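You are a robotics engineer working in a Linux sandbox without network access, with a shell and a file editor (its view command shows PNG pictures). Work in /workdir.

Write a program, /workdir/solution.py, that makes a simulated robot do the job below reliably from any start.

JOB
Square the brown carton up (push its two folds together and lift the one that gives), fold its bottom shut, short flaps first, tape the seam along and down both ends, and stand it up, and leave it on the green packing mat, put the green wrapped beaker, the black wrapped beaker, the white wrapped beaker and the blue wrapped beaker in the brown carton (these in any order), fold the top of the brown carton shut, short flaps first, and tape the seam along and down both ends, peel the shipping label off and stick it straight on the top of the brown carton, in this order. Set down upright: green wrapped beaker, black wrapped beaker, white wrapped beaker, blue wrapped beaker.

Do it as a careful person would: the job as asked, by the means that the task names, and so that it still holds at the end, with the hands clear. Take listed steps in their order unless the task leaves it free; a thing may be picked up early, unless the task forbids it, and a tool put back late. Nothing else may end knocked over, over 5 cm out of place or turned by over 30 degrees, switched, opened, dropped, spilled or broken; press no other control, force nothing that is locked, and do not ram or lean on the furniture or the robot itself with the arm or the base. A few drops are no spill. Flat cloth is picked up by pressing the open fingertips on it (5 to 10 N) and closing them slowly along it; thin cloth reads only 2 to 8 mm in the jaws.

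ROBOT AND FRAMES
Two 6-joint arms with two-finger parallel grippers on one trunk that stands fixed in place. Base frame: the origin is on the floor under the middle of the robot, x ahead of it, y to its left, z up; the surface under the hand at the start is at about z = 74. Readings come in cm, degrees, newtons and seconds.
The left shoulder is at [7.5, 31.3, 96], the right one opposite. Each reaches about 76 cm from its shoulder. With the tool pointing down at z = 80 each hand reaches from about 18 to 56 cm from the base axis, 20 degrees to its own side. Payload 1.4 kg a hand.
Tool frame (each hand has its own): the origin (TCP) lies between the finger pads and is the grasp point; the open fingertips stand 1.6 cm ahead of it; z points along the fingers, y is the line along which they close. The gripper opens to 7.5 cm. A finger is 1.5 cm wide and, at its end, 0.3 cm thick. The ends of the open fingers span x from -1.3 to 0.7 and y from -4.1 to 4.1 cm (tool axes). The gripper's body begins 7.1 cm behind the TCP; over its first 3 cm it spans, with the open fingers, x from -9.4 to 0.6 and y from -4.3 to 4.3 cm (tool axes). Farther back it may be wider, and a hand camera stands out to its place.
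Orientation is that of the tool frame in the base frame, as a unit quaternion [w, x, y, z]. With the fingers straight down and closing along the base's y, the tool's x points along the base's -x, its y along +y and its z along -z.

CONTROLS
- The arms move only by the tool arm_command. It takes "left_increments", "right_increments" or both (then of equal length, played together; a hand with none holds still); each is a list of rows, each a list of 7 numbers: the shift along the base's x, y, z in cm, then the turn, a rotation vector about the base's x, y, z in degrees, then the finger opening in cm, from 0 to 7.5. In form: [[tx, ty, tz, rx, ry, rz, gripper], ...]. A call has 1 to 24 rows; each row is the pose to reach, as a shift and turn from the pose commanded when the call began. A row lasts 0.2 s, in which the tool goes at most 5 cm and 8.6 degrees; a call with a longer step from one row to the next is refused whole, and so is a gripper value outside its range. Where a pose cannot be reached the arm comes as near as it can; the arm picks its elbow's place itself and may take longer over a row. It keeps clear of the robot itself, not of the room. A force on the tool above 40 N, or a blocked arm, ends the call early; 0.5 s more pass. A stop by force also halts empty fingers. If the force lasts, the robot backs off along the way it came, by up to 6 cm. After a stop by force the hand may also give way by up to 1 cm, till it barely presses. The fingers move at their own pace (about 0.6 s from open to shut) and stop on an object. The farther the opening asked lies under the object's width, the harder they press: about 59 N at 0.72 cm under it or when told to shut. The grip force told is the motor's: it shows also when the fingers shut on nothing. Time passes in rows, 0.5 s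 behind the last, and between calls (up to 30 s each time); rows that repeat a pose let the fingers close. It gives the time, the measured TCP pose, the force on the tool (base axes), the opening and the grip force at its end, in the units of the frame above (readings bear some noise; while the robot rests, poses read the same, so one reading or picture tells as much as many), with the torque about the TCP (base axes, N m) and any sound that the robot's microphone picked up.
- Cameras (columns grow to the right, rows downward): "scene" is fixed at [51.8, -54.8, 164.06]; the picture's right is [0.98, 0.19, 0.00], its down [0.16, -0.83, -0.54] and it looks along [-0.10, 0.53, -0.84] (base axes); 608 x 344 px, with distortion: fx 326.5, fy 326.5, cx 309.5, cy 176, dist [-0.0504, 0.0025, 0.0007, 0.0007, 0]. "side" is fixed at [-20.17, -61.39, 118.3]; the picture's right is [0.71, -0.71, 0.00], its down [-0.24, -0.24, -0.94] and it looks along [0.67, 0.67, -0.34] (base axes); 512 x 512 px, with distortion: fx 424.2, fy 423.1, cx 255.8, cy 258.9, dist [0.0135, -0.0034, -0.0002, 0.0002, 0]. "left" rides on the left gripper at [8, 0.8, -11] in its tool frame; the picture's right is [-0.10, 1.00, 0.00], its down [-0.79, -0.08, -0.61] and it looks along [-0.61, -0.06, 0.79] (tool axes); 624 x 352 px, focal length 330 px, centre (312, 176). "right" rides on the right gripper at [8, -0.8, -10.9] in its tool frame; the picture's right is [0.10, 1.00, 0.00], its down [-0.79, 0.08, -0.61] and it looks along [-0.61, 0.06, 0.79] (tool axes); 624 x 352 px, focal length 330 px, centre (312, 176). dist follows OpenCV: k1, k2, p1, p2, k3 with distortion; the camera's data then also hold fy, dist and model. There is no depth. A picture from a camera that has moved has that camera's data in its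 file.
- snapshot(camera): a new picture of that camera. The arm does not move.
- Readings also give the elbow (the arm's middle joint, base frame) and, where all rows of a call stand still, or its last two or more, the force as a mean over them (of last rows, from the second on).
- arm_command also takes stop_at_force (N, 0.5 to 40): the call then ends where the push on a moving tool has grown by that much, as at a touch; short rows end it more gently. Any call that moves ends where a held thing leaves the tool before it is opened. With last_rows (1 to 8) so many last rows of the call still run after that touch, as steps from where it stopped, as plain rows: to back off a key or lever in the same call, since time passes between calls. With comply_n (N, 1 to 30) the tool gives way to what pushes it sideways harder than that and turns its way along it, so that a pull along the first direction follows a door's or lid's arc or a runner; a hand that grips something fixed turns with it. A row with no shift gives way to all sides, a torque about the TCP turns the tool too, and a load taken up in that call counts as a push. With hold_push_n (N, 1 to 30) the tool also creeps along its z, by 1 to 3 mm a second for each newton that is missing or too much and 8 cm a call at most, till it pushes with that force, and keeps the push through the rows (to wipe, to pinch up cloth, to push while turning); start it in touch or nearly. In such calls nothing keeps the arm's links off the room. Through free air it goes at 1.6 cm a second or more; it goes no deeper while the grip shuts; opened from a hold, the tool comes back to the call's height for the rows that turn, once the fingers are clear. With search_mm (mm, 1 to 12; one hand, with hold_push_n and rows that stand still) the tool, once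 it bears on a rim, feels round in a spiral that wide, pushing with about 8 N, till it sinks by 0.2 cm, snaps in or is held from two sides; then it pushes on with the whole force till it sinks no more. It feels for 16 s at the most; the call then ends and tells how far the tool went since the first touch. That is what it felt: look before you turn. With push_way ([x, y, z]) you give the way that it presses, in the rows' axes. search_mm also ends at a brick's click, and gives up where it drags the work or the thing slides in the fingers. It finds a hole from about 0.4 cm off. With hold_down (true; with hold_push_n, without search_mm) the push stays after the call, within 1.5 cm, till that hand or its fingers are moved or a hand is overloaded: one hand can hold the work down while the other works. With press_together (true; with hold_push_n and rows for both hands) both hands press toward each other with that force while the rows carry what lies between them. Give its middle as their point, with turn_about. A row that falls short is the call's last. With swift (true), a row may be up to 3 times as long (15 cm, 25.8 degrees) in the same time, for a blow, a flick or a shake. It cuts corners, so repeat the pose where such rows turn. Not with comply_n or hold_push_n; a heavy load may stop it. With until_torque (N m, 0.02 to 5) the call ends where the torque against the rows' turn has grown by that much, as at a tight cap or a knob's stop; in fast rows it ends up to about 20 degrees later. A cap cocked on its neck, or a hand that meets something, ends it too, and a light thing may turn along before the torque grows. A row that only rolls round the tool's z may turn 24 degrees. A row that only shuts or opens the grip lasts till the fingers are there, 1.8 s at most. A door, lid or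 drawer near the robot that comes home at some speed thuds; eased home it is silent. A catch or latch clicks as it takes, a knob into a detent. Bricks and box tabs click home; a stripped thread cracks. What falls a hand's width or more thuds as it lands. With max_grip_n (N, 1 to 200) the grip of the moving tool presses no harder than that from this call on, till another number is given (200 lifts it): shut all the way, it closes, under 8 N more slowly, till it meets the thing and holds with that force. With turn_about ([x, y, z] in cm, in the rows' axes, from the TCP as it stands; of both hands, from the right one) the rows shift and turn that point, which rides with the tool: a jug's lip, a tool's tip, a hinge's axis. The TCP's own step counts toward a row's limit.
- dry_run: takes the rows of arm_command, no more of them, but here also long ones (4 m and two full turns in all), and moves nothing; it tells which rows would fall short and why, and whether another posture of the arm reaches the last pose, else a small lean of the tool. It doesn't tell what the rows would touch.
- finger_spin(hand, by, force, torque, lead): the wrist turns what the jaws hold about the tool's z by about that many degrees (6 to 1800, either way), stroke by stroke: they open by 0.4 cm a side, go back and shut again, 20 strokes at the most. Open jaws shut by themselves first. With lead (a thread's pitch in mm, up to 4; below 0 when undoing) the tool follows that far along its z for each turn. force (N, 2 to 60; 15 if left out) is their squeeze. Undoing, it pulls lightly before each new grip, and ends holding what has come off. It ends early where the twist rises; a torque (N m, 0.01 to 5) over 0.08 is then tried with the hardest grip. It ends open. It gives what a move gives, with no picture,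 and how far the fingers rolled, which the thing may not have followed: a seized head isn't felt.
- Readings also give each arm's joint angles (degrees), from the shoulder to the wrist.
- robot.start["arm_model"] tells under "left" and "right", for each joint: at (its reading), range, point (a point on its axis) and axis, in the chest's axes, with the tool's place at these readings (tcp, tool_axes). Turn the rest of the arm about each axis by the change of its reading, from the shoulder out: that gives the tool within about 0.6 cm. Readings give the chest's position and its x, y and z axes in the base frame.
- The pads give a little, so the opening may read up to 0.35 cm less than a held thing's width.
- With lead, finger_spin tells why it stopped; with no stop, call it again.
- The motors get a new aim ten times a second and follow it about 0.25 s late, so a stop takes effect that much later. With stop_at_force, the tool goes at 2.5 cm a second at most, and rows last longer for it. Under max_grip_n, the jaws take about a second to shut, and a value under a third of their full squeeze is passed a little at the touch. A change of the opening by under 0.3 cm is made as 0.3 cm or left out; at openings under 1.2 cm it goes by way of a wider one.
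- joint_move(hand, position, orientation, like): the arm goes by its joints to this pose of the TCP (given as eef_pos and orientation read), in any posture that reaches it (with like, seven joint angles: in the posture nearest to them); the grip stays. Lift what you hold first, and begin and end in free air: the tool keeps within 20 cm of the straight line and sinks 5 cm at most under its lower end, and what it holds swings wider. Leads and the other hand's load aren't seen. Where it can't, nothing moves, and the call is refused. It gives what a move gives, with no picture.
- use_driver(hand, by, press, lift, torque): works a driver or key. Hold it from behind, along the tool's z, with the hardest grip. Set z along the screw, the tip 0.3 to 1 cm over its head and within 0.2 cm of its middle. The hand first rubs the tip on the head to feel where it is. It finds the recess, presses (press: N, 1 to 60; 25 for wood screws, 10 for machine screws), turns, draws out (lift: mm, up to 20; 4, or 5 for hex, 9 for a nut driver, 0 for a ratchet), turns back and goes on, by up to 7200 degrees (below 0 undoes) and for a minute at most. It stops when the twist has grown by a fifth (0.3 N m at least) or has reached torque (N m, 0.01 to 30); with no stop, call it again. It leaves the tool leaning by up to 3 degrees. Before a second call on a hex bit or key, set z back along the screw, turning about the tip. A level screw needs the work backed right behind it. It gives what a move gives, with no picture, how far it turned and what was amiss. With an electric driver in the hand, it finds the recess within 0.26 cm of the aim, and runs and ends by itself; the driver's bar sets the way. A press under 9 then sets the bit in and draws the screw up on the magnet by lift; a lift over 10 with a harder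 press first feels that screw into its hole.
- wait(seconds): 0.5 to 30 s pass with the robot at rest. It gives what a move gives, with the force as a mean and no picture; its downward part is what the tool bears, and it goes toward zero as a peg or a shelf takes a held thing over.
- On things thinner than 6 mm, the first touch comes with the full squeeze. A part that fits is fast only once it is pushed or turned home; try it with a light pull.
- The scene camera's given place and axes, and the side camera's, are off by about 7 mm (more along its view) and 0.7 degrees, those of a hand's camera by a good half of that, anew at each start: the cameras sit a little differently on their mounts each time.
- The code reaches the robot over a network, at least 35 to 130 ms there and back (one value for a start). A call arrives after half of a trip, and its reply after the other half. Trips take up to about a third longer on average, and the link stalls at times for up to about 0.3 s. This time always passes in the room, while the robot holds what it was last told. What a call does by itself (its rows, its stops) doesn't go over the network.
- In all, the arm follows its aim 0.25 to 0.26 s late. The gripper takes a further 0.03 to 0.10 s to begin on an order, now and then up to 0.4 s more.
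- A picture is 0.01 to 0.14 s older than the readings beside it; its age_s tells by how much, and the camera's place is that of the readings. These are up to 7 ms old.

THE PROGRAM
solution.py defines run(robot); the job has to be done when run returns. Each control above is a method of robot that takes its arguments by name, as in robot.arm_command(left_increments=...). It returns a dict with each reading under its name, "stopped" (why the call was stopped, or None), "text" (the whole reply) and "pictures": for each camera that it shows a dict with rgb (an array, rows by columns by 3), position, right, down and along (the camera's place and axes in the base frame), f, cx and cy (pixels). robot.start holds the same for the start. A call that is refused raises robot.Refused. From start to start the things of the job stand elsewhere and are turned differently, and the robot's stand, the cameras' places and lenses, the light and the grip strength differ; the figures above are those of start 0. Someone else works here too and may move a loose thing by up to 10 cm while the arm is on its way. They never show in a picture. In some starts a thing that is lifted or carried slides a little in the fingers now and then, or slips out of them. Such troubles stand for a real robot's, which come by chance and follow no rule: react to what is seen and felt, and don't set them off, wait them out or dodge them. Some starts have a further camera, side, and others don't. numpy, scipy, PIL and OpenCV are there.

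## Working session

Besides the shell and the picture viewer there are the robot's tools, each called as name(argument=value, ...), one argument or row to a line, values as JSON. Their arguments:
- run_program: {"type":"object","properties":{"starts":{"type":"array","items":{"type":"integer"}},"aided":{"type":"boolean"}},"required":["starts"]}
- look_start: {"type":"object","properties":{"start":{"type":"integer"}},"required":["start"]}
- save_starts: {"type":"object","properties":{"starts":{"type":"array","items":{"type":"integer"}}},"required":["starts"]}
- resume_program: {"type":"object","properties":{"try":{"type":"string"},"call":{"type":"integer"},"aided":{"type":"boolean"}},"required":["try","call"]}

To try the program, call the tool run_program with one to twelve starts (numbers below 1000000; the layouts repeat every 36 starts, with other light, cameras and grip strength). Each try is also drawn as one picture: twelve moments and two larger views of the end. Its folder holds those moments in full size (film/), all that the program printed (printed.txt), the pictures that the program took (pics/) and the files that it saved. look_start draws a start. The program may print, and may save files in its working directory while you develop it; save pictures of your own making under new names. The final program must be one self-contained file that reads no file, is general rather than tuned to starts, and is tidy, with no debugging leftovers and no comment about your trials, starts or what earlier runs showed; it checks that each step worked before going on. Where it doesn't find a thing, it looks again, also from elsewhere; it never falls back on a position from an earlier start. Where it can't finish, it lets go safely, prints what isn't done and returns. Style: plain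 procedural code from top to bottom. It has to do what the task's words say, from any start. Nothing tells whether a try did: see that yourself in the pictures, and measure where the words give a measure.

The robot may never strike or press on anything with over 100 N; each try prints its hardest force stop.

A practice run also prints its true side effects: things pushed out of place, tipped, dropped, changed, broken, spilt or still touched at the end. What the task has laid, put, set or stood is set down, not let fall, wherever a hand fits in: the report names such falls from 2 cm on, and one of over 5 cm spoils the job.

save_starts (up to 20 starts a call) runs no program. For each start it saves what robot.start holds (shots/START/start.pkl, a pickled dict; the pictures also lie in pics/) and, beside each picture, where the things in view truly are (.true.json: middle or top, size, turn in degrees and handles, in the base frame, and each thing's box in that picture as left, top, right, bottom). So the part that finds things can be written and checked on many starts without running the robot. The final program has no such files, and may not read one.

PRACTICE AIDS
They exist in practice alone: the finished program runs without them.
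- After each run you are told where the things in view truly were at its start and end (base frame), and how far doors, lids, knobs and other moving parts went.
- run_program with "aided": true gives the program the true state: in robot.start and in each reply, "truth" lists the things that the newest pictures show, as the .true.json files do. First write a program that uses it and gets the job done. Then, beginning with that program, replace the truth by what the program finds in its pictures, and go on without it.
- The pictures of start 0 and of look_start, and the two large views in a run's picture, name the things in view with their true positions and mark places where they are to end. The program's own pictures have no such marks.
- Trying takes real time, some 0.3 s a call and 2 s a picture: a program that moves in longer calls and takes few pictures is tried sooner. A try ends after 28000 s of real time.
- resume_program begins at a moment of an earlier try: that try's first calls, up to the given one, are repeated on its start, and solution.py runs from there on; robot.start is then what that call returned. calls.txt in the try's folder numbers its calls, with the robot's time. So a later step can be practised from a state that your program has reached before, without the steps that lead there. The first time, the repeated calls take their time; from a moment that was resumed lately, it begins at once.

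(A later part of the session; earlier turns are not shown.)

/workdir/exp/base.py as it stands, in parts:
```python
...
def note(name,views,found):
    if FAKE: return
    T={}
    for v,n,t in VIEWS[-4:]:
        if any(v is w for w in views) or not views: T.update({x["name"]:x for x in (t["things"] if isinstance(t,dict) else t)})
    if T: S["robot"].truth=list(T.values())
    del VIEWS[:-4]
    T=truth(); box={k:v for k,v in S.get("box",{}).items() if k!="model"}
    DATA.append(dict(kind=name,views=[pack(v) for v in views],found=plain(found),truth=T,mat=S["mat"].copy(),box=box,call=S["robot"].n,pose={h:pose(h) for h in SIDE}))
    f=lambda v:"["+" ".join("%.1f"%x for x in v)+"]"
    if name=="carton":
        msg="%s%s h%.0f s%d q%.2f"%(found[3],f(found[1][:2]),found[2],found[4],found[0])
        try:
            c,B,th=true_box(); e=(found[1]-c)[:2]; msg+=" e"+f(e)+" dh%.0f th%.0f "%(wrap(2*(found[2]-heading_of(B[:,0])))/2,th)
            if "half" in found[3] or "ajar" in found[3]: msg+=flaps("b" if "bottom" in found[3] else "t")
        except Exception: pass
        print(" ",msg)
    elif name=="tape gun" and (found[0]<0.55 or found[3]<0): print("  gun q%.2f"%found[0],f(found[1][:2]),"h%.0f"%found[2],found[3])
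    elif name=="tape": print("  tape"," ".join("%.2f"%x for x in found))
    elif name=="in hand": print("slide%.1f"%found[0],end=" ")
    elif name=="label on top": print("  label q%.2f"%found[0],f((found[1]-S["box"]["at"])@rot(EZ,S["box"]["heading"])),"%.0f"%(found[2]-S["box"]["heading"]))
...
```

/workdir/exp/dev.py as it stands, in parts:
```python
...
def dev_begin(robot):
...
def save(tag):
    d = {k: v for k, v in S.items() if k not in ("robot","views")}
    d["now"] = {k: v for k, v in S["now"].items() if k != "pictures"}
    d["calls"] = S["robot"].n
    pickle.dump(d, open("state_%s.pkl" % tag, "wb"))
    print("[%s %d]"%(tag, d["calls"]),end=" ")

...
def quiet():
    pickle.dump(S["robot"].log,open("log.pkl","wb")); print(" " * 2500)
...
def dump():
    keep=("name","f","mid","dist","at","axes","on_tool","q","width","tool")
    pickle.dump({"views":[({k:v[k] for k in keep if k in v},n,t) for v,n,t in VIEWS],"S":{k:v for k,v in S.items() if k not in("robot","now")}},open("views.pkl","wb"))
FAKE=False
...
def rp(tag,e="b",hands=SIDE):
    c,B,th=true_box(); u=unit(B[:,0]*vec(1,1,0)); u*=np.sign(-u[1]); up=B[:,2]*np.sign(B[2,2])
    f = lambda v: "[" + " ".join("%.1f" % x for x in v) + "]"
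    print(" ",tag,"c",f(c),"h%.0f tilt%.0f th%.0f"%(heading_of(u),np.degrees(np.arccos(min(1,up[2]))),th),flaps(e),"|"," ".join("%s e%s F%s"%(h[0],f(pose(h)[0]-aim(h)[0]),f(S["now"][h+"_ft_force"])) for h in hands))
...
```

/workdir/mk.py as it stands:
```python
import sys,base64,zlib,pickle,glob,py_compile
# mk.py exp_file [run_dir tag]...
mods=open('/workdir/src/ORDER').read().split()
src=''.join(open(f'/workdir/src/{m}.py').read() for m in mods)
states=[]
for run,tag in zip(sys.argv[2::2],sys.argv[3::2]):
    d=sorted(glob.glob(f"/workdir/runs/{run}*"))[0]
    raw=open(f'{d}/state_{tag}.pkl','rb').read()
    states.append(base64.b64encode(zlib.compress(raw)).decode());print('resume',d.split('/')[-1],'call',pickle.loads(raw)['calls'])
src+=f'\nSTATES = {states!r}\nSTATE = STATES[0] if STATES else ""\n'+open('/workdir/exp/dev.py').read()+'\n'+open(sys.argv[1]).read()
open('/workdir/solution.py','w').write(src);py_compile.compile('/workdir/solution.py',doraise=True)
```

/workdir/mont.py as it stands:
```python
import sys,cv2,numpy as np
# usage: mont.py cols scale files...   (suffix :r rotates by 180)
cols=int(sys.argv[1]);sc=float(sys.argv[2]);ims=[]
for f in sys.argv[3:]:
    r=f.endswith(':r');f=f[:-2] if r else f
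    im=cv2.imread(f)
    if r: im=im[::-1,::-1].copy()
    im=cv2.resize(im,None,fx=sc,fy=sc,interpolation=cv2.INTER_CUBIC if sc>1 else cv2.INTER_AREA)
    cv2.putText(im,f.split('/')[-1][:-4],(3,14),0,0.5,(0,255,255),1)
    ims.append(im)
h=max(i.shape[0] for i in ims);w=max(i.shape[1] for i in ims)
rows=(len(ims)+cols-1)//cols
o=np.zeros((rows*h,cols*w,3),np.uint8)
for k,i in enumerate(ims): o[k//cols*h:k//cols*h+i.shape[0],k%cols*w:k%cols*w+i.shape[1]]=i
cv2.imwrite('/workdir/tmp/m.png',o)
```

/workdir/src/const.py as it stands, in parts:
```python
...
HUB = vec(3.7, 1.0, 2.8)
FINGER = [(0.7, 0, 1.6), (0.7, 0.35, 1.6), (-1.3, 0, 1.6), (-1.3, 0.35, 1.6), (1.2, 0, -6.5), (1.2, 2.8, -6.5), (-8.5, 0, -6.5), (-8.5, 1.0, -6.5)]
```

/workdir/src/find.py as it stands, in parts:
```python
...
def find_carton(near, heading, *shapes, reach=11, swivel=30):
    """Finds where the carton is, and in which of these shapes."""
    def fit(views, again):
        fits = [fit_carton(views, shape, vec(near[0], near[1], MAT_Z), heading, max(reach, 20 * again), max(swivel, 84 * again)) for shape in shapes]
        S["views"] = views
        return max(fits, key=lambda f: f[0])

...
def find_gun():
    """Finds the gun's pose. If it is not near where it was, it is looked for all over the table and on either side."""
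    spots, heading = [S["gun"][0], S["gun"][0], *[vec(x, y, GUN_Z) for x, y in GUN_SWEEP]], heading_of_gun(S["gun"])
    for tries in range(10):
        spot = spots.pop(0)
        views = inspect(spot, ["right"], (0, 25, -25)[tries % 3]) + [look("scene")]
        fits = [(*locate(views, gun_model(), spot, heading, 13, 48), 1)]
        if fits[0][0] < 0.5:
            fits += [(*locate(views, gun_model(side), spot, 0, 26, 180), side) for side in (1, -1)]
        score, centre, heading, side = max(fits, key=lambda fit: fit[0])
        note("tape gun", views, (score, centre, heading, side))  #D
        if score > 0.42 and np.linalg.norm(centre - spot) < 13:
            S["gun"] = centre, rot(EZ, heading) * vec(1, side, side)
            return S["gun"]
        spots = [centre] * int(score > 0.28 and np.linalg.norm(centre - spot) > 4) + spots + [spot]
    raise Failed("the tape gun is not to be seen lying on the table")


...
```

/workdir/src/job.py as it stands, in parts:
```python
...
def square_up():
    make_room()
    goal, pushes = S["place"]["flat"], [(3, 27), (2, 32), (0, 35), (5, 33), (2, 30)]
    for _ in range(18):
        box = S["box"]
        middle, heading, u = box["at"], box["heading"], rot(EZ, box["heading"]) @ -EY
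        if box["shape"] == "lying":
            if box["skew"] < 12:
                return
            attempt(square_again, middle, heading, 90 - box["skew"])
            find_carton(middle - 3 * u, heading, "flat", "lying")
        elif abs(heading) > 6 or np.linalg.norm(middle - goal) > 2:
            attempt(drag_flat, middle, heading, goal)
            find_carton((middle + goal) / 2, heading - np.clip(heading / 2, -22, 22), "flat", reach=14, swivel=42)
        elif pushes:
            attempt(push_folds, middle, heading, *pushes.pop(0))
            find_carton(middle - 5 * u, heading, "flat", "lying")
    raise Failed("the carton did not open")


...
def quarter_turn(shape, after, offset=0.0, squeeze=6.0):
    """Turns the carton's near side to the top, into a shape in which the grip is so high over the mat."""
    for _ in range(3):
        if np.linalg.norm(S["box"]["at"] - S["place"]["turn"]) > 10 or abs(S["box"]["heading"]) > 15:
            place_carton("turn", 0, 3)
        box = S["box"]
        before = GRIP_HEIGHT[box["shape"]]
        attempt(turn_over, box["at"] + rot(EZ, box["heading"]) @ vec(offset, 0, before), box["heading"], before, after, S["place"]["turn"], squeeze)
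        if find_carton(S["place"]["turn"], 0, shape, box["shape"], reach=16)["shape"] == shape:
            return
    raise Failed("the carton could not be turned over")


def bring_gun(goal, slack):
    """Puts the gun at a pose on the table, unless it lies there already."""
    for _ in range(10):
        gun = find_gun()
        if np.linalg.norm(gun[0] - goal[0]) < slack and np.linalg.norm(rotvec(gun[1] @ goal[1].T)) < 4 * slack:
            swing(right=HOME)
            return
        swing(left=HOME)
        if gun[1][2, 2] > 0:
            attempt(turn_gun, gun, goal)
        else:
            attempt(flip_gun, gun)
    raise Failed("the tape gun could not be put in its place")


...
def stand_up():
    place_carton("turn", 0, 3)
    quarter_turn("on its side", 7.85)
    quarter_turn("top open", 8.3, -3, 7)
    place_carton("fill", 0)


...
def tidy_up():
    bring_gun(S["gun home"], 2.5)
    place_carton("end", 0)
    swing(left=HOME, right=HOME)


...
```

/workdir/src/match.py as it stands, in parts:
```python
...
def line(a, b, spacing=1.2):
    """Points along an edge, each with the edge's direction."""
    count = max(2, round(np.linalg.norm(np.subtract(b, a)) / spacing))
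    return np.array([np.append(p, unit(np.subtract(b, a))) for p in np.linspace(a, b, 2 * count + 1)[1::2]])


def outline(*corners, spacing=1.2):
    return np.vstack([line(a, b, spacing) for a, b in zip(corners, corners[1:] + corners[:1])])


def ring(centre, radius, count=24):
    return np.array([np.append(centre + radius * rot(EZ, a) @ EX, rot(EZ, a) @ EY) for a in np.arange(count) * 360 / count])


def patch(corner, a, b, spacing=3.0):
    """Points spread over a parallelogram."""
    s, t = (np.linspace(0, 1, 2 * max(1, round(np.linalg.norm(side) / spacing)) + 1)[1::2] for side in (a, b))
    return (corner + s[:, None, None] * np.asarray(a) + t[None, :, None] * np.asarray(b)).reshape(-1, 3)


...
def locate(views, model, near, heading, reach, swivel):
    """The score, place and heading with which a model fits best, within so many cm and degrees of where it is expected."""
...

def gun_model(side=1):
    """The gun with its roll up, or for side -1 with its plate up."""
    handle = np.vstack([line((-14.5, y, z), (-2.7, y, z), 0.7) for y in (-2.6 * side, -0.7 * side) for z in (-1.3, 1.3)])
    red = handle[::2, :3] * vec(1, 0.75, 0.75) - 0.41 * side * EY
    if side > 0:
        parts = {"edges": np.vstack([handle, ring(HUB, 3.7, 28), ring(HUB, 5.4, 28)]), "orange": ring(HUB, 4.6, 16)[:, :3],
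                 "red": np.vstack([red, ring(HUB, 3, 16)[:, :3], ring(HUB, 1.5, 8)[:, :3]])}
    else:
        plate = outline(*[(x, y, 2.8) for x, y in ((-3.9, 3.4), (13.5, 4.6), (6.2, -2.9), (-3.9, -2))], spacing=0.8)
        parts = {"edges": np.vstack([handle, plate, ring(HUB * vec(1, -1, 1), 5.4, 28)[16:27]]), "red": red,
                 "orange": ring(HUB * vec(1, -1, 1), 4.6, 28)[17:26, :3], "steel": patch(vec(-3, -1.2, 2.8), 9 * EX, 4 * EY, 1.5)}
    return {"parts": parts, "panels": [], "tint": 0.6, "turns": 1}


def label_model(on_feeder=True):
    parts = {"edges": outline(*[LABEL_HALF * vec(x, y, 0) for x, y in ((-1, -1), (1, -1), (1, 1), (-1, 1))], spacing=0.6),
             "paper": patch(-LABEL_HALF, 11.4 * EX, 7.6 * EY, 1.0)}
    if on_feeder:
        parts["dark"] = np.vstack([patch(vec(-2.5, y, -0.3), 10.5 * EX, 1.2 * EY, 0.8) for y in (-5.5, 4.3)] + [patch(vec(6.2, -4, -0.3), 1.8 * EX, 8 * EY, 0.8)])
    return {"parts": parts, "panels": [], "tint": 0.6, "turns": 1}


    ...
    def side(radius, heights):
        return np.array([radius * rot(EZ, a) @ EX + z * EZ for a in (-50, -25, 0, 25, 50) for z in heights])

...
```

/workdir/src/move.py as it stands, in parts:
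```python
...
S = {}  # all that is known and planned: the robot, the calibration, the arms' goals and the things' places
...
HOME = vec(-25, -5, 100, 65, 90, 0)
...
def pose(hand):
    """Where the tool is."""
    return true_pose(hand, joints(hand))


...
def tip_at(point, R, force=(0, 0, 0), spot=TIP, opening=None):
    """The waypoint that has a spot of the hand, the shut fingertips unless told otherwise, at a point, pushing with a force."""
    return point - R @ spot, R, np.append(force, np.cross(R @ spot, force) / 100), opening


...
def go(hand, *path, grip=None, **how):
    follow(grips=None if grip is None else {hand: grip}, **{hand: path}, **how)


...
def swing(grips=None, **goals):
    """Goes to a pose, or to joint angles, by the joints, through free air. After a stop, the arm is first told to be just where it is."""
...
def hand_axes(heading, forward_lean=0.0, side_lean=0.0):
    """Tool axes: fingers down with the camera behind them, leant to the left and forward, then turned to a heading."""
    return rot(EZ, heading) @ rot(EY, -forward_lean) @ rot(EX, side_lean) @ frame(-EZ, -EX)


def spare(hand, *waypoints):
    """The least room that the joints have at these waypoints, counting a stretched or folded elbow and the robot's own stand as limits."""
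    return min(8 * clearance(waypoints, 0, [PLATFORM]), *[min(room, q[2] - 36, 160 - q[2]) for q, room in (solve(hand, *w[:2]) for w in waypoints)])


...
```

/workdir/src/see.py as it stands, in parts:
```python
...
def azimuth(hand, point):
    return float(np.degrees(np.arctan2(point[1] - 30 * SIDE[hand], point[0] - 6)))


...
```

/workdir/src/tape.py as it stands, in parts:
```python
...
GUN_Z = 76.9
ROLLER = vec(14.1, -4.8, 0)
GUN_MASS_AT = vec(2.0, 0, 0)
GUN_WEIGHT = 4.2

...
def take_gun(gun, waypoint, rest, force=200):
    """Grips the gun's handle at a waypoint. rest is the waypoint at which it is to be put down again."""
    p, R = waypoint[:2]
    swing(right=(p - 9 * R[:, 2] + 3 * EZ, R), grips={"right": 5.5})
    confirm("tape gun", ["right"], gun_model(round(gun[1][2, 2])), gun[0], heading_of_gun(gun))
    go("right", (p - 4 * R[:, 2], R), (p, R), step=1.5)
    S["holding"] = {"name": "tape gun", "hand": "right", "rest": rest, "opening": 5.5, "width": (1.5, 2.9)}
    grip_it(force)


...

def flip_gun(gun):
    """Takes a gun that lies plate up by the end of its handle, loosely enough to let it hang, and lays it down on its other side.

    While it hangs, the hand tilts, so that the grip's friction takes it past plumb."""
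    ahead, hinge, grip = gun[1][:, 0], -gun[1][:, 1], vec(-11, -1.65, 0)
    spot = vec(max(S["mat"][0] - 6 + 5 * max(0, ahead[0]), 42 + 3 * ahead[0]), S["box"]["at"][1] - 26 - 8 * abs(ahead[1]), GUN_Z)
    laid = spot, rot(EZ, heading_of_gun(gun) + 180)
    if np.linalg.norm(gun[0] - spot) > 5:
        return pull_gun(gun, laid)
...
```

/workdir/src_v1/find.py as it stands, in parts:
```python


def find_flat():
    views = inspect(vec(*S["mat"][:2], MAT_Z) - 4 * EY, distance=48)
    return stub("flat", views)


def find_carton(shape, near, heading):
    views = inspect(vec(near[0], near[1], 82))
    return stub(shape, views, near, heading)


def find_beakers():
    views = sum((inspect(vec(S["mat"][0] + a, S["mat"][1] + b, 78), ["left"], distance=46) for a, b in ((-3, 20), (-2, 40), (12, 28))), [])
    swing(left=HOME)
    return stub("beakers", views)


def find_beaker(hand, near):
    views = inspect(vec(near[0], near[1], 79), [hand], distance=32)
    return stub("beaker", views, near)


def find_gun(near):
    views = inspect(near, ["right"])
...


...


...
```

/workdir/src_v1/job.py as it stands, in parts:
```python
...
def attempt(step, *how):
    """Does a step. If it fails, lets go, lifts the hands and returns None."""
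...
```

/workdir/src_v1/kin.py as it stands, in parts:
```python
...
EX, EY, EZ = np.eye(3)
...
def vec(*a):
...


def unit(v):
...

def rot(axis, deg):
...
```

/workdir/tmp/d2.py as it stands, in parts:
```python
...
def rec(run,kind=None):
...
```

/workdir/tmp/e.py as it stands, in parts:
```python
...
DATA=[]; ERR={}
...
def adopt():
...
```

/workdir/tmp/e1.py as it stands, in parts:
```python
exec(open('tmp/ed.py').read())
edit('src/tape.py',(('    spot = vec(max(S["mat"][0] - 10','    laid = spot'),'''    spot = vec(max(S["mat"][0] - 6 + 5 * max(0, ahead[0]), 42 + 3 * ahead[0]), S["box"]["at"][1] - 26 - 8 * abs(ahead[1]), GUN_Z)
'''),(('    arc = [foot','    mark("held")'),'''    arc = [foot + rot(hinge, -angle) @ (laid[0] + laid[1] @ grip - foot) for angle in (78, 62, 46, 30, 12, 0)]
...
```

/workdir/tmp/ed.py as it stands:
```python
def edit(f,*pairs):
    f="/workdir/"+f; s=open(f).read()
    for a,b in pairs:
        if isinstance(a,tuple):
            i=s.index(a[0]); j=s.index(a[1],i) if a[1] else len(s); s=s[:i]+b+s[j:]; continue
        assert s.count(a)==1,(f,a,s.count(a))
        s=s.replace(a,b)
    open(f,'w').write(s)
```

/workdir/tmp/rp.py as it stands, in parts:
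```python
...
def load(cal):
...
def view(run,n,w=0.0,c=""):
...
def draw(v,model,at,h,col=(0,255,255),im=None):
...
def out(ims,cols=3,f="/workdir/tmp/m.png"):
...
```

```bash
cd /workdir
python3 - <<'EOF'
exec(open('tmp/ed.py').read())
edit('src/job.py',
('quarter_turn("top open", 8.3, -3, 7)','quarter_turn("top open", 7.0, -1.7, 7)'),
('''    """Turns the carton's near side to the top, into a shape in which the grip is so high over the mat."""''',
 '''    """Turns the carton's near side to the top, into a shape in which the grip is so high over the mat.

    offset brings the grip to the carton's balance point, since it swings between the fingertips."""'''),
('''            attempt(push_folds, middle, heading, *pushes.pop(0))
            find_carton(middle - 5 * u, heading, "flat", "lying")''','''            opened = attempt(push_folds, middle, heading, *pushes.pop(0))
            find_carton(middle - 5 * u, heading, "lying", *([] if opened else ["flat"]))'''),
('''        if gun[1][2, 2] > 0:
            attempt(turn_gun, gun, goal)
        else:
            attempt(flip_gun, gun)''','''        if gun[1][2, 2] > 0.5:
            attempt(turn_gun, gun, goal)
        elif gun[1][2, 2] < -0.5:
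            attempt(flip_gun, gun)
        else:
            attempt(tip_gun, gun, goal)'''))
edit('src/const.py',('FINGER = [','''ROLLER = vec(14.1, -4.8, 0)
GUN_RESTS = (np.eye(3), rot(EX, 180), rot(EY, -21.6) @ rot(EX, -90), rot(EY, -6.5) @ rot(EX, 90))  # roll up, plate up, and on either edge
FINGER = ['''))
edit('src/tape.py',('ROLLER = vec(14.1, -4.8, 0)\n',''),
('gun_model(round(gun[1][2, 2]))','gun_model(int(gun[1][2, 2] < 0))'),
('def flip_gun(gun):','''def tip_gun(gun, goal):
    """Pushes a gun that stands on edge over, by the top of its roll: onto its plate if there is room, and toward a pose."""
    top = gun[0] + gun[1] @ (HUB * (EX + EY)) * (EX + EY) + 6 * EZ

    def path(way, lean):
        return [tip_at(top + along * way + up * EZ, hand_axes(azimuth("right", top), lean)) for along, up in ((-6, 12), (-6, 0), (3, 0), (2, 12))]

    def worth(way, lean):
        return min(spare("right", *path(way, lean)), 8) + 3 * way @ unit(goal[0] - top) - 2 * way @ gun[1][:, 2] - lean / 30

    way = path(*max(((side * gun[1][:, 2], lean) for side in (-1, 1) for lean in range(8, 65, 8)), key=lambda how: worth(*how)))
    swing(right=way[0], grips={"right": 0})
    go("right", *way[1:], step=1.5)


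def flip_gun(gun):'''))
edit('src/match.py',(('def gun_model(side=1):','def label_model'),'''def gun_model(rest=0):
    """The gun in one of the ways in which it can rest on the table."""
    handle = np.vstack([line((-14.5, y, z), (-2.7, y, z), 0.7) for y in (-2.6, -0.7) for z in (-1.3, 1.3)])
    red, axle = handle[::2, :3] * vec(1, 0.75, 0.75) - 0.41 * EY, HUB * (EX + EY)
    plate = outline(*[(x, y, -2.8) for x, y in ((-3.9, -3.4), (13.5, -4.6), (6.2, 2.9), (-3.9, 2))], spacing=0.8)
    if rest == 0:
        parts = {"edges": np.vstack([handle, ring(HUB, 3.7, 28), ring(HUB, 5.4, 28)]), "orange": ring(HUB, 4.6, 16)[:, :3],
                 "red": np.vstack([red, ring(HUB, 3, 16)[:, :3], ring(HUB, 1.5, 8)[:, :3]])}
    elif rest == 1:
        parts = {"edges": np.vstack([handle, plate, ring(HUB * vec(1, 1, -1), 5.4, 28)[2:13]]), "red": red,
                 "orange": ring(HUB * vec(1, 1, -1), 4.6, 28)[3:12, :3], "steel": patch(vec(-3, -2.8, -2.8), 9 * EX, 4 * EY, 1.5)}
    else:
        tread = ring(axle + 0.5 * EZ, 5.2, 28)
        tread = tread[(tread[:, :3] - axle) @ GUN_RESTS[rest][2] > 1]
        parts = {"edges": np.vstack([handle, plate, tread + 2 * np.eye(6)[2], line(ROLLER - 2 * EZ, ROLLER + 2 * EZ, 0.5)]), "red": red[red[:, 0] < -6],
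                 "orange": np.vstack([tread[:, :3], ROLLER + np.linspace(-0.5, 2, 6)[:, None] * EZ])}
    for kind, points in parts.items():
        parts[kind] = (points.reshape(-1, 3) @ GUN_RESTS[rest].T).reshape(points.shape)
        parts[kind][:, 2] += (0, 0, 2.1, 1.5)[rest]
    return {"parts": parts, "panels": [], "tint": 0.6, "turns": 1}


'''))
edit('src/find.py',
('looked for all over the table and on either side.','looked for all over the table, on either side and on edge.'),
('spot, heading, 13, 48), 1)]','spot, heading, 13, 48), 0)]'),
('[(*locate(views, gun_model(side), spot, 0, 26, 180), side) for side in (1, -1)]','[(*locate(views, gun_model(rest), spot, 0, 26, 180), rest) for rest in range(len(GUN_RESTS))]'),
('score, centre, heading, side = max','score, centre, heading, rest = max'),('(score, centre, heading, side))','(score, centre, heading, rest))'),
('rot(EZ, heading) * vec(1, side, side)','rot(EZ, heading) @ GUN_RESTS[rest]'))
edit('exp/all.py',('found[3]<0','found[3]>0'));edit('exp/base.py',('found[3]<0','found[3]>0'))
EOF
ls runs/103_start145/pics | grep png | tail -26 | tr '\n' ' '; grep -n "ORDER\|exec" tmp/data.py | head -3
cat > tmp/a.py <<'EOF'
exec(open('/workdir/tmp/rp.py').read())
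load("104_start145"); ims=[]
for n in (676,679,682,685,688,694,697,700):
    V=[view("103_start145",n),view("103_start145",n+1)]; t=time.time()
    F=[locate(V,gun_model(r),vec(55,-32,GUN_Z),0,13,180) for r in range(4)]
    print(n,["%.2f (%.1f %.1f) %.0f"%(f[0],*f[1][:2],f[2]) for f in F],round(time.time()-t))
    ims.append(draw(V[0],gun_model(2),*F[2][1:]))
ims.append(draw(V[1],gun_model(2),*F[2][1:])); out(ims)
EOF
python3 tmp/a.py
```

```text
650_scene.png 652_left.png 653_scene.png 671_left.png 673_right.png 674_scene.png 676_right.png 677_scene.png 679_right.png 680_scene.png 682_right.png 683_scene.png 685_right.png 686_scene.png 688_right.png 689_scene.png 691_right.png 692_scene.png 694_right.png 695_scene.png 697_right.png 698_scene.png 700_right.png 701_scene.png 703_right.png 704_scene.png 1:exec(open('/workdir/tmp/lib.py').read())
676 ['-0.02 (56.0 -46.8) 145', '0.32 (70.0 -17.8) 38', '0.66 (56.9 -27.9) -137', '0.53 (56.8 -28.4) -133'] 4
679 ['0.00 (47.2 -45.4) -52', '0.07 (50.9 -29.8) 63', '0.49 (56.9 -28.1) -135', '0.27 (50.3 -33.7) 41'] 4
682 ['-0.04 (53.1 -47.7) 143', '0.32 (70.2 -18.0) 35', '0.71 (56.8 -27.9) -136', '0.56 (56.1 -28.3) -137'] 4
685 ['0.05 (58.1 -27.9) -137', '0.29 (69.7 -16.7) 50', '0.69 (57.0 -28.0) -136', '0.48 (56.7 -28.2) -137'] 4
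688 ['0.00 (41.3 -45.1) -60', '0.02 (40.6 -43.6) 17', '0.00 (41.3 -43.7) 143', '0.36 (51.1 -33.9) 42'] 4
694 ['0.01 (48.7 -46.9) 131', '0.30 (70.7 -16.3) 42', '0.67 (57.1 -27.7) -136', '0.46 (57.4 -28.7) -132'] 4
697 ['0.00 (40.5 -44.7) 101', '0.05 (43.9 -35.1) 62', '0.83 (56.9 -27.7) -136', '0.34 (50.1 -34.9) 46'] 4
700 ['0.00 (40.1 -45.7) -45', '0.32 (70.6 -16.5) 41', '0.71 (57.0 -27.7) -136', '0.58 (56.4 -27.9) -138'] 4
```

View /workdir/tmp/m.png

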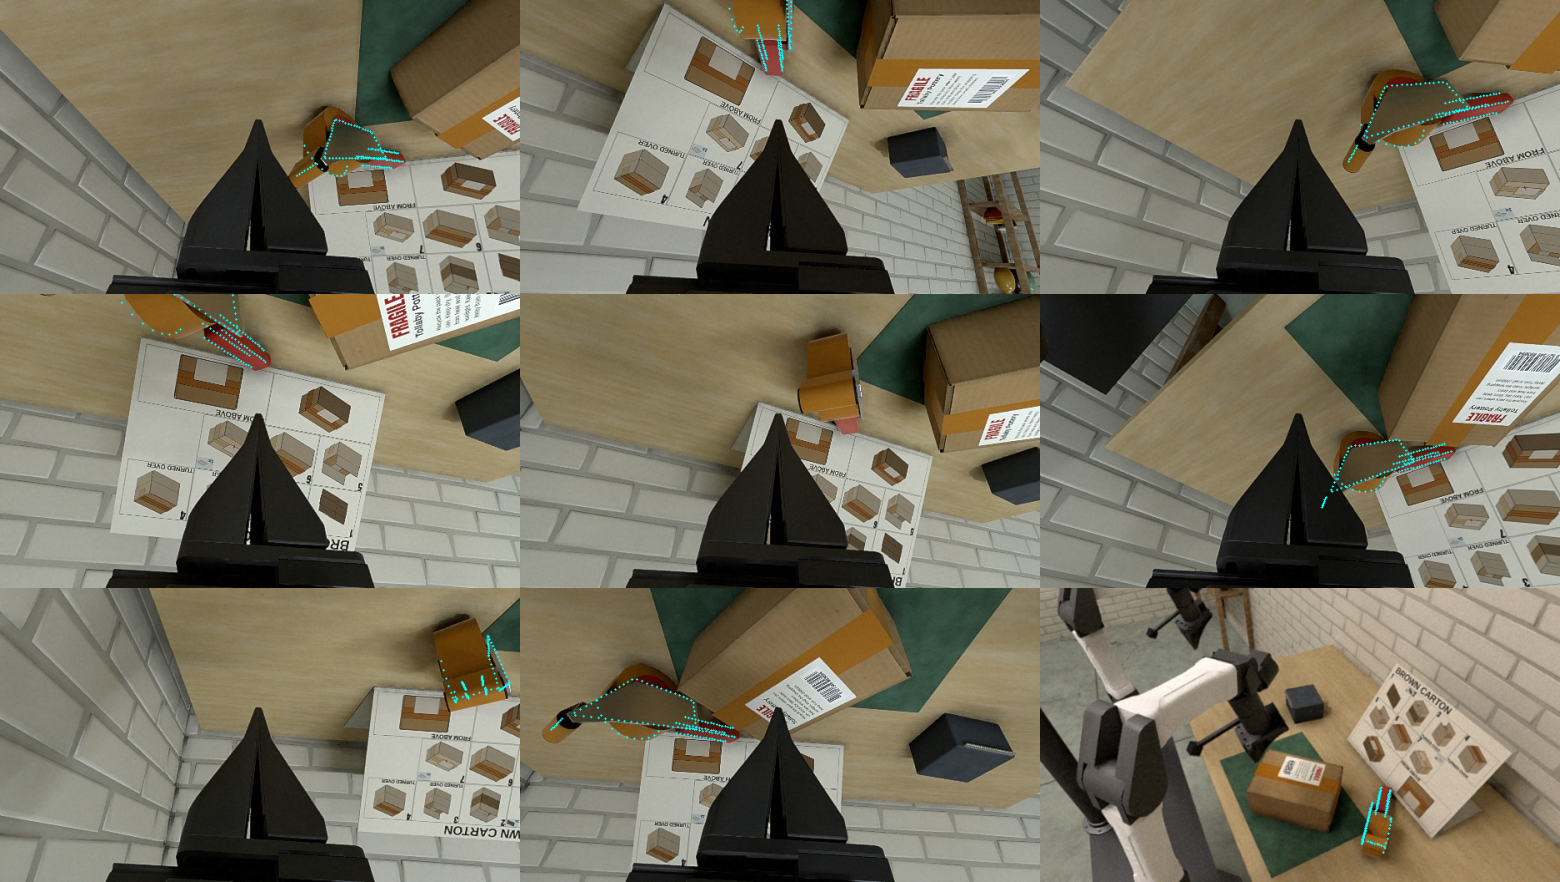

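```bash
cd /workdir; cat > tmp/a.py <<'EOF'
exec(open('/workdir/tmp/rp.py').read())
S["gains"]={}
for run in sys.argv[1].split(","):
  for k,x in enumerate(rec(run,"^tape gun")):
    g=x["truth"].get("red tape gun")
    if not g or (x["found"][0]>0.6 and x["found"][3]>0 and k%8): continue
    c=vec(*g["centre"][:2],GUN_Z)
    F=[locate(x["views"],gun_model(r),c,0,8,180) for r in range(4)]
    print(x["tag"],"was %.2f %d"%(x["found"][0],x["found"][3]),"z%.1f"%g["centre"][2]," ".join("%.2f"%f[0] for f in F),flush=True)
EOF
(OMP_NUM_THREADS=1 python3 tmp/a.py 101,102 > tmp/b1.txt &  OMP_NUM_THREADS=1 python3 tmp/a.py 093,098,099 > tmp/b2.txt; wait); cat tmp/b1.txt tmp/b2.txt | paste - - ; grep -n snapshot runs/103_start145/calls.txt | tail -24 | head -6; tail -2 runs/103_start145/calls.txt;  sed -n 612,624p runs/103_start145/calls.txt
```

```text
101s108#3 was 0.76 1 z76.9 0.74 0.24 0.33 0.43	101s122#19 was 0.76 1 z76.9 0.76 0.39 0.31 0.32
101s124#26 was 0.81 1 z77.0 0.81 0.54 0.24 0.40	101s125#28 was 0.91 1 z76.9 0.92 0.27 0.47 0.35
101s126#70 was 0.89 1 z76.9 0.89 0.52 0.30 0.32	101s127#38 was 0.76 1 z77.0 0.75 0.18 0.70 0.54
101s127#46 was 0.56 1 z77.0 0.75 0.19 0.58 0.48	101s127#54 was 0.72 1 z77.0 0.69 0.10 0.54 0.24
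101s129#85 was 0.93 1 z76.9 0.92 0.43 0.24 0.39	101s132#3 was 0.55 1 z76.9 0.56 0.42 0.30 0.39
101s133#12 was 0.71 1 z76.9 0.71 0.33 0.41 0.34	101s135#21 was 0.85 1 z76.9 0.85 0.50 0.27 0.41
101s136#24 was 0.93 1 z77.0 0.92 0.51 0.38 0.41	
615:615 1344.0 s snapshot
633:633 1404.6 s snapshot
635:635 1409.1 s snapshot
636:636 1409.2 s snapshot
638:638 1412.9 s snapshot
639:639 1413.0 s snapshot
667 1512.3 s arm_command
668 1515.0 s arm_command
612 1338.9 s snapshot
613 1343.9 s arm_command
614 1343.9 s snapshot
615 1344.0 s snapshot
616 1348.0 s arm_command
617 1350.8 s arm_command
618 1354.3 s arm_command
619 1356.8 s arm_command
620 1359.8 s arm_command
621 1361.8 s arm_command
622 1365.5 s arm_command
623 1369.2 s arm_command
624 1373.6 s arm_commandTraceback (most recent call last):
  File "/workdir/tmp/a.py", line 6, in <module>
    if not g or (x["found"][0]>0.6 and x["found"][3]>0 and k%8): continue
                                       ~~~~~~~~~~^^^
IndexError: list index out of range
```

```bash
cd /workdir; python3 - <<'EOF'
exec(open('tmp/ed.py').read())
edit('src/find.py',('score, centre, heading, rest = max(fits, key=lambda fit: fit[0])','score, centre, heading, rest = max(fits, key=lambda fit: fit[0] - 0.1 * (fit[3] > 1))'))
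EOF
cat > exp/e36.py <<'EOF'
def run(robot):
    dev_begin(robot); adopt()
    try:
        S["beakers"]={}; swing(left=HOME,right=HOME)
        find_carton(S["place"]["work"],48,"shut"); save("gun")
        tidy_up(); print("done")
    except Exception as e:
        import traceback; print("FAILED",repr(e),[(f.name,f.lineno) for f in traceback.extract_tb(e.__traceback__)][1:6])
    if not FAKE: pickle.dump(DATA,open("data.pkl","wb"))
    quiet()
EOF
cat exp/base.py exp/e36.py > tmp/e.py; python3 mk.py tmp/e.py 104_start145 s1
```

```text
resume 104_start145 call 71
```

resume_program(
  try="103_start145",
  call=637,
  aided=true,
)

```text
start 145: the program ran to its end; ended at 1571 s after 66 calls; force stops 0; side effects: none; picture: runs/107_start145/film.png
truly, at the start (base frame, cm): brown carton middle [45.6, -1.2, 74.4], turned -87.0 degrees; green packing mat top [42.5, -5.0, 74.2], turned -90.0 degrees; green wrapped beaker middle [39.5, 22.9, 77.6], turned 113.0 degrees; brown carton inside top [41.1, -1.4, 82.0], turned -87.0 degrees; black wrapped beaker middle [30.7, 34.4, 77.6], turned -84.0 degrees; white wrapped beaker middle [49.7, 40.9, 77.6], turned -169.0 degrees; blue wrapped beaker middle [38.9, 33.4, 77.6], turned 131.0 degrees; shipping label middle [60.2, 26.6, 81.5], turned -99.0 degrees; brown carton left bottom flap middle [37.0, 2.0, 75.0], turned to 0.0 degrees (shut 90.0, open 0.0); brown carton front bottom flap middle [36.7, -1.6, 74.4], turned to 0.0 degrees (shut 90.0, open 0.0); brown carton back bottom flap middle [37.4, -16.5, 75.3], turned to 0.0 degrees (shut 90.0, open 0.0); brown carton left wall middle [45.4, 2.3, 75.0], turned to 2.0 degrees (shut 90.0, open 0.0); brown carton right bottom flap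 middle [38.0, -20.0, 74.6], turned to -0.0 degrees (shut 90.0, open 0.0); brown carton back wall middle [46.3, -16.1, 75.3], turned to 178.0 degrees (shut 90.0, open 0.0); brown carton right wall middle [46.5, -19.7, 74.6], turned to 2.0 degrees (shut 90.0, open 0.0); brown carton left top flap middle [53.9, 2.7, 75.0], turned to 0.0 degrees (shut 90.0, open 0.0)
truly, at the end (base frame, cm): brown carton middle [51.6, -10.0, 79.4], turned -86.0 degrees; green packing mat top [42.5, -5.0, 74.2], turned -90.0 degrees; green wrapped beaker middle [47.5, -17.2, 78.5], turned 50.0 degrees; brown carton inside top [43.9, -10.5, 75.0], turned -86.0 degrees; black wrapped beaker middle [46.9, -10.4, 78.2], turned -164.0 degrees; white wrapped beaker middle [40.2, -11.1, 78.1], turned 100.0 degrees; blue wrapped beaker middle [40.3, -17.8, 78.5], turned 46.0 degrees; shipping label middle [46.8, -11.0, 84.7], turned -176.0 degrees; red tape gun middle [49.6, -42.1, 76.9], turned 5.0 degrees; brown carton right top flap middle [44.4, -17.9, 84.1], turned to 89.8 degrees (shut 90.0, open 0.0); brown carton right wall middle [44.6, -21.7, 79.4], turned to 89.9 degrees (shut 90.0, open 0.0); brown carton back top flap middle [40.0, -10.8, 84.5], turned to 90.1 degrees (shut 90.0, open 0.0); brown carton back wall middle [36.2, -11.1, 79.4], turned to 90.1 degrees (shut 90.0, open 0.0); brown carton front top flap middle [47.7, -10.3, 84.5], turned to 90.1 degrees (shut 90.0, open 0.0); label feeder middle [62.8, 26.2, 77.7], turned -99.0 degrees; brown carton back bottom flap middle [40.0, -10.8, 74.4], turned to 90.0 degrees (shut 90.0, open 0.0)
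truly, parts that move: brown carton left bottom flap turns from 90 (shut) to 0 (open) degrees: 0 at the start, 0 to 144.6 on the way, 89.7 at the end; brown carton front bottom flap turns from 90 (shut) to 0 (open) degrees: 0 at the start, 0 to 90.3 on the way, 90 at the end; brown carton back bottom flap turns from 90 (shut) to 0 (open) degrees: 0 at the start, 0 to 90.3 on the way, 90 at the end; brown carton left wall turns from 90 (shut) to 0 (open) degrees: 2 at the start, 2 to 135 on the way, 89.9 at the end; brown carton right bottom flap turns from 90 (shut) to 0 (open) degrees: -0 at the start, -0 to 142.9 on the way, 89.7 at the end; brown carton back wall turns from 90 (shut) to 0 (open) degrees: 178 at the start, 45 to 178 on the way, 90.1 at the end; brown carton right wall turns from 90 (shut) to 0 (open) degrees: 2 at the start, 2 to 135 on the way, 89.9 at the end; brown carton left top flap turns from 90 (shut) to 0 (open) degrees: 0 at the start, 0 to 144.1 on the way, 89.8 at the end
```

```bash
cd /workdir; head -c 1500 runs/107_start145/printed.txt | sed 's/  *$//'; python3 mont.py 4 0.62 $(ls runs/107_start145/pics/*scene.png | head -12)
```

```text
state match [0.0]
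  shut[42.8 -8.5] h46 s0 q0.55 e[-0.3 0.3] dh-0 th90
[gun 79]   gun q0.38 [56.8 -28.2] h-138 2
  gun q0.30 [50.4 -34.5] h39 3
  gun q0.71 [57.1 -27.6] h-136 2
  shut[43.7 -10.3] h4 s0 q0.56 e[-0.2 0.3] dh0 th90
done
```

View /workdir/tmp/m.png

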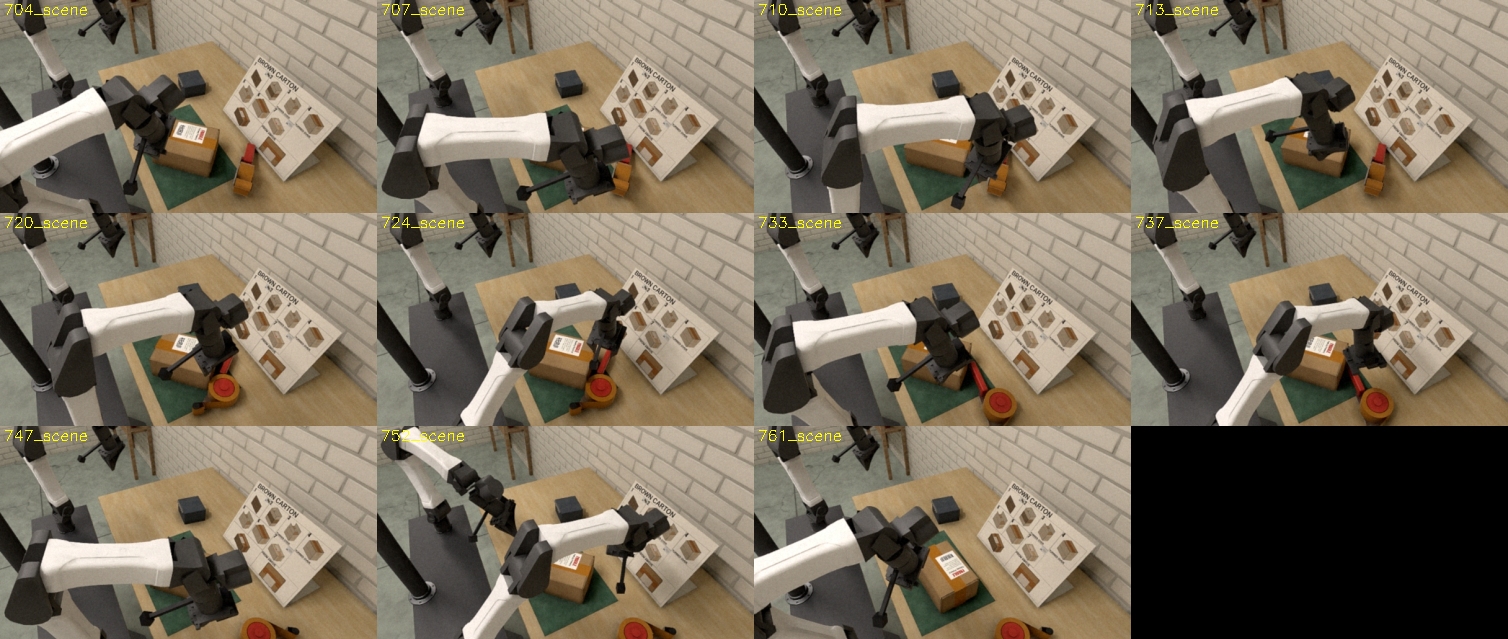

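```bash
cd /workdir; for s in 138 139 140 142 143 146 157 159 164; do echo "== $s: $(cat runs/103_start$s/printed.txt | tr '\n' '|')"; done; grep -v "arm_command$\|snapshot$\|wait$" runs/103_start164/calls.txt | head; ls runs/103_start164/film; cat src/beakers.py
```

```text
== 138: The job is done.|
== 139: Hitch: the carton has been moved|Hitch: the carton has been moved|The job is done.|
== 140: Hitch: the blue beaker has been moved|Hitch: the green beaker has been moved|Hitch: the green beaker slipped out|The job is done.|
== 142: Hitch: the carton has been moved|Hitch: the white beaker has been moved|Hitch: the white beaker has been moved|The job is done.|
== 143: Hitch: the blue beaker has been moved|The job is done.|
== 146: The job is done.|
== 157: Hitch: the carton has been moved|The job is done.|
== 159: Hitch: the tape does not take on the end wall|The job is done.|
== 164: Hitch: a hand met something|The job is done.|
449 1032.0 s joint_move
450 1032.8 s joint_move
00_0s.png
01_140s.png
02_493s.png
03_726s.png
04_912s.png
05_1066s.png
06_1284s.png
07_1369s.png
08_1481s.png
09_1522s.png
10_1614s.png
11_1647s.png


# ---------------------------------------------------------------- the beakers

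BEAKER_HEIGHT = 7.2
BEAKER_RADIUS = 2.65
BEAKER_WALL = 2.0
SEATS = ((3.7, -7.2, 0.75), (-3.7, -7.2, 0.75), (3.7, -0.4, 0.35), (-3.7, -0.4, 0.35))


def standing(beakers):
    return [(foot + BEAKER_HEIGHT * EZ, 0, (0, 0), BEAKER_RADIUS) for foot in beakers]


def round_beaker(foot, heading, lean, up=0.0, down=0.0):
    """The waypoint with the pads on both sides of a beaker."""
    return foot + (5.7 + up) * EZ, hand_axes(heading, lean), -down * EZ


def best_hold(hand, foot, lean, things):
    """How good the best heading for the hand round a beaker is, and that heading."""
    def worth(turn):
        low, high = (round_beaker(foot, azimuth(hand, foot) + turn, lean, up) for up in (0, 10))
        return min(spare(hand, low, high), 12) + 8 * min(clearance([low], 7.5, things), 2) - abs(turn) / 40, azimuth(hand, foot) + turn
    return max(worth(turn) for turn in range(-90, 91, 15))


def bring_beaker(hand, colour, spot, things):
    """Carries a beaker to a spot, low over the table where the way is free."""
    foot = find_beaker(hand, colour)
    holds = [(lean, *best_hold(hand, foot, lean, things), *best_hold(hand, spot, lean, things)) for lean in range(6, 55, 8)]
    lean, _, first, _, last = max(holds, key=lambda h: h[1] + h[3] - abs(h[0] - 22) / 8)

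    def carrying(t, *how):
        return round_beaker(foot + (spot - foot) * t, first + (last - first) * t, lean, *how)

    way = np.linspace(0, 1, 12)
    free = clearance([carrying(t, 2.5) for t in way], 5.3, things) > 1 and gap_to([(*(foot + (spot - foot) * t), BEAKER_RADIUS) for t in way], things) > 1.5
    swing(**{hand: carrying(0, 11)}, grips={hand: 7.5})
    confirm_beaker(hand, colour)
    go(hand, carrying(0, 3), carrying(0), step=1.5)
    S["holding"] = {"name": colour + " beaker", "hand": hand, "rest": carrying(1, 0, -1), "opening": 7.5, "width": (4.5, 5.8)}
    grip_it(18)
    go(hand, carrying(0, 2.5, -1), *[carrying(t, 2.5 if free else 10, -1) for t in (0, 0.5, 1)], carrying(1, 2, -1), step=2.5)
    put_down()
    S["beakers"][colour] = spot
    swing(**{hand: HOME})


def by_rim(foot, roll, side, up=0.0, down=0.0):
    """The waypoint with the right fingertips on both sides of a beaker's wall, and the camera toward a compass direction."""
    R = frame(-EZ, rot(EZ, roll) @ EX)
    return foot + (BEAKER_HEIGHT + 0.2 + up) * EZ + R @ vec(0.5, side * BEAKER_WALL, 0), R, -down * EZ


def seat_beaker(colour, middle, heading, seat):
    """Takes a beaker by its rim and sets it on the carton's floor.

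    The grip is shallow, so that the camera stays above the flaps."""
    foot = find_beaker("right", colour)
    side, roll, first = np.sign(seat[0]), heading - 90, azimuth("right", foot) + 250
    goal = middle + rot(EZ, heading) @ vec(*seat)
    door = middle + rot(EZ, heading) @ vec(0.6 * seat[0], -3, 0)
    swing(right=by_rim(foot, first, side, 14), grips={"right": 3.4})
    go("right", by_rim(foot, first, side, 5))
    confirm_beaker("right", colour)
    go("right", by_rim(foot, first, side, 2), by_rim(foot, first, side), step=1.5)
    S["holding"] = {"name": colour + " beaker", "hand": "right", "rest": by_rim(foot, first, side, 0, -1), "opening": 3.4, "width": (0.25, 1.2), "height": 20}
    grip_it(25)
    go("right", by_rim(foot, first, side, 2, -1), step=1)
    if not still_held():
        raise Failed("the %s beaker slipped out" % colour)
    go("right", by_rim(foot, first, side, 4, -1), by_rim(foot, first, side, 20, -1), step=2.5)
    confirm_carton(["right"])
    go("right", by_rim(door, roll, side, 20, -1), by_rim(door, roll, side, 12, -1), by_rim(goal, roll, side, 9, -1), by_rim(goal, roll, side, 2, -1), step=2)
    if not still_held():
        raise Failed("the %s beaker slipped out" % colour)
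    go("right", by_rim(goal, roll, side), by_rim(goal, roll, side, 0, 2), step=0.6)
    print("seat", (pose("right")[0] - aim("right")[0]).round(1), width("right"))  #D
    if (pose("right")[0] - aim("right")[0])[2] > 2.5:
        raise Failed("the %s beaker does not go down to the floor" % colour)
    S["holding"] = None
    set_grip(right=width("right") + 1.0)
    go("right", by_rim(goal, roll, side), by_rim(goal, roll, side, 4), by_rim(door, roll, side, 14), step=1.5)
    swing(right=HOME)
```

```bash
cd /workdir; python3 mk.py exp/all.py; timeout 400 python3 fake.py 4 20 2>&1 | tail -6 | cut -c1-300; python3 fin.py; cp solution.py tmp/final_v2.py; sed -n 425,452p runs/103_start164/calls.txt | tr '\n' ';'; ls runs/103_start164/pics | grep png | awk -F_ '$1>455 && $1<510' | tr '\n' ' '
```

```text
4 [ 52.5 -20. ] 395 calls; leant: {'look_round/fb/inspect l': 10, 'tape_bottom/seal/place_carton/shift_carton r': 10, 'tape_bottom/seal/fold_long_flaps l': 10, 'stand_up/place_carton/shift_carton r': 10, 'fill/seat_beaker r': 11, 'tape_top/seal/place_carton/shift_carton r': 10, 'tape_top/seal/fold_l
20 [ 42.5 -25. ] 387 calls; leant: {'look_round/fb/inspect l': 10, 'tape_bottom/seal/place_carton/shift_carton r': 13, 'tape_bottom/seal/fold_long_flaps l': 11, 'tape_bottom/seal/hold_and_tape/hold_long_flaps l': 9, 'stand_up/place_carton/shift_carton r': 13, 'fill/seat_beaker r': 8, 'tape_top/seal/
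2057 lines; unused [] undefined []
425 978.2 s snapshot;426 980.5 s arm_command;427 980.6 s snapshot;428 983.4 s arm_command;429 986.5 s arm_command;430 991.3 s arm_command;431 993.4 s arm_command;432 995.0 s arm_command;433 997.7 s arm_command;434 1001.9 s arm_command;435 1006.3 s arm_command;436 1006.4 s snapshot;437 1006.6 s snapshot;438 1009.5 s arm_command;439 1011.6 s arm_command;440 1011.7 s snapshot;441 1013.7 s arm_command;442 1016.2 s arm_command;443 1020.5 s arm_command;444 1021.7 s arm_command;445 1024.6 s arm_command;446 1026.8 s arm_command;447 1028.5 s arm_command;448 1031.1 s arm_command;449 1032.0 s joint_move;450 1032.8 s joint_move;451 1037.5 s arm_command;452 1042.6 s arm_command;459_left.png 460_scene.png 462_left.png 471_right.png 472_scene.png 475_right.png 488_left.png 490_right.png 491_scene.png 493_left.png 495_left.png 497_left.png 500_right.png 501_scene.png 504_right.png 509_right.png 
```

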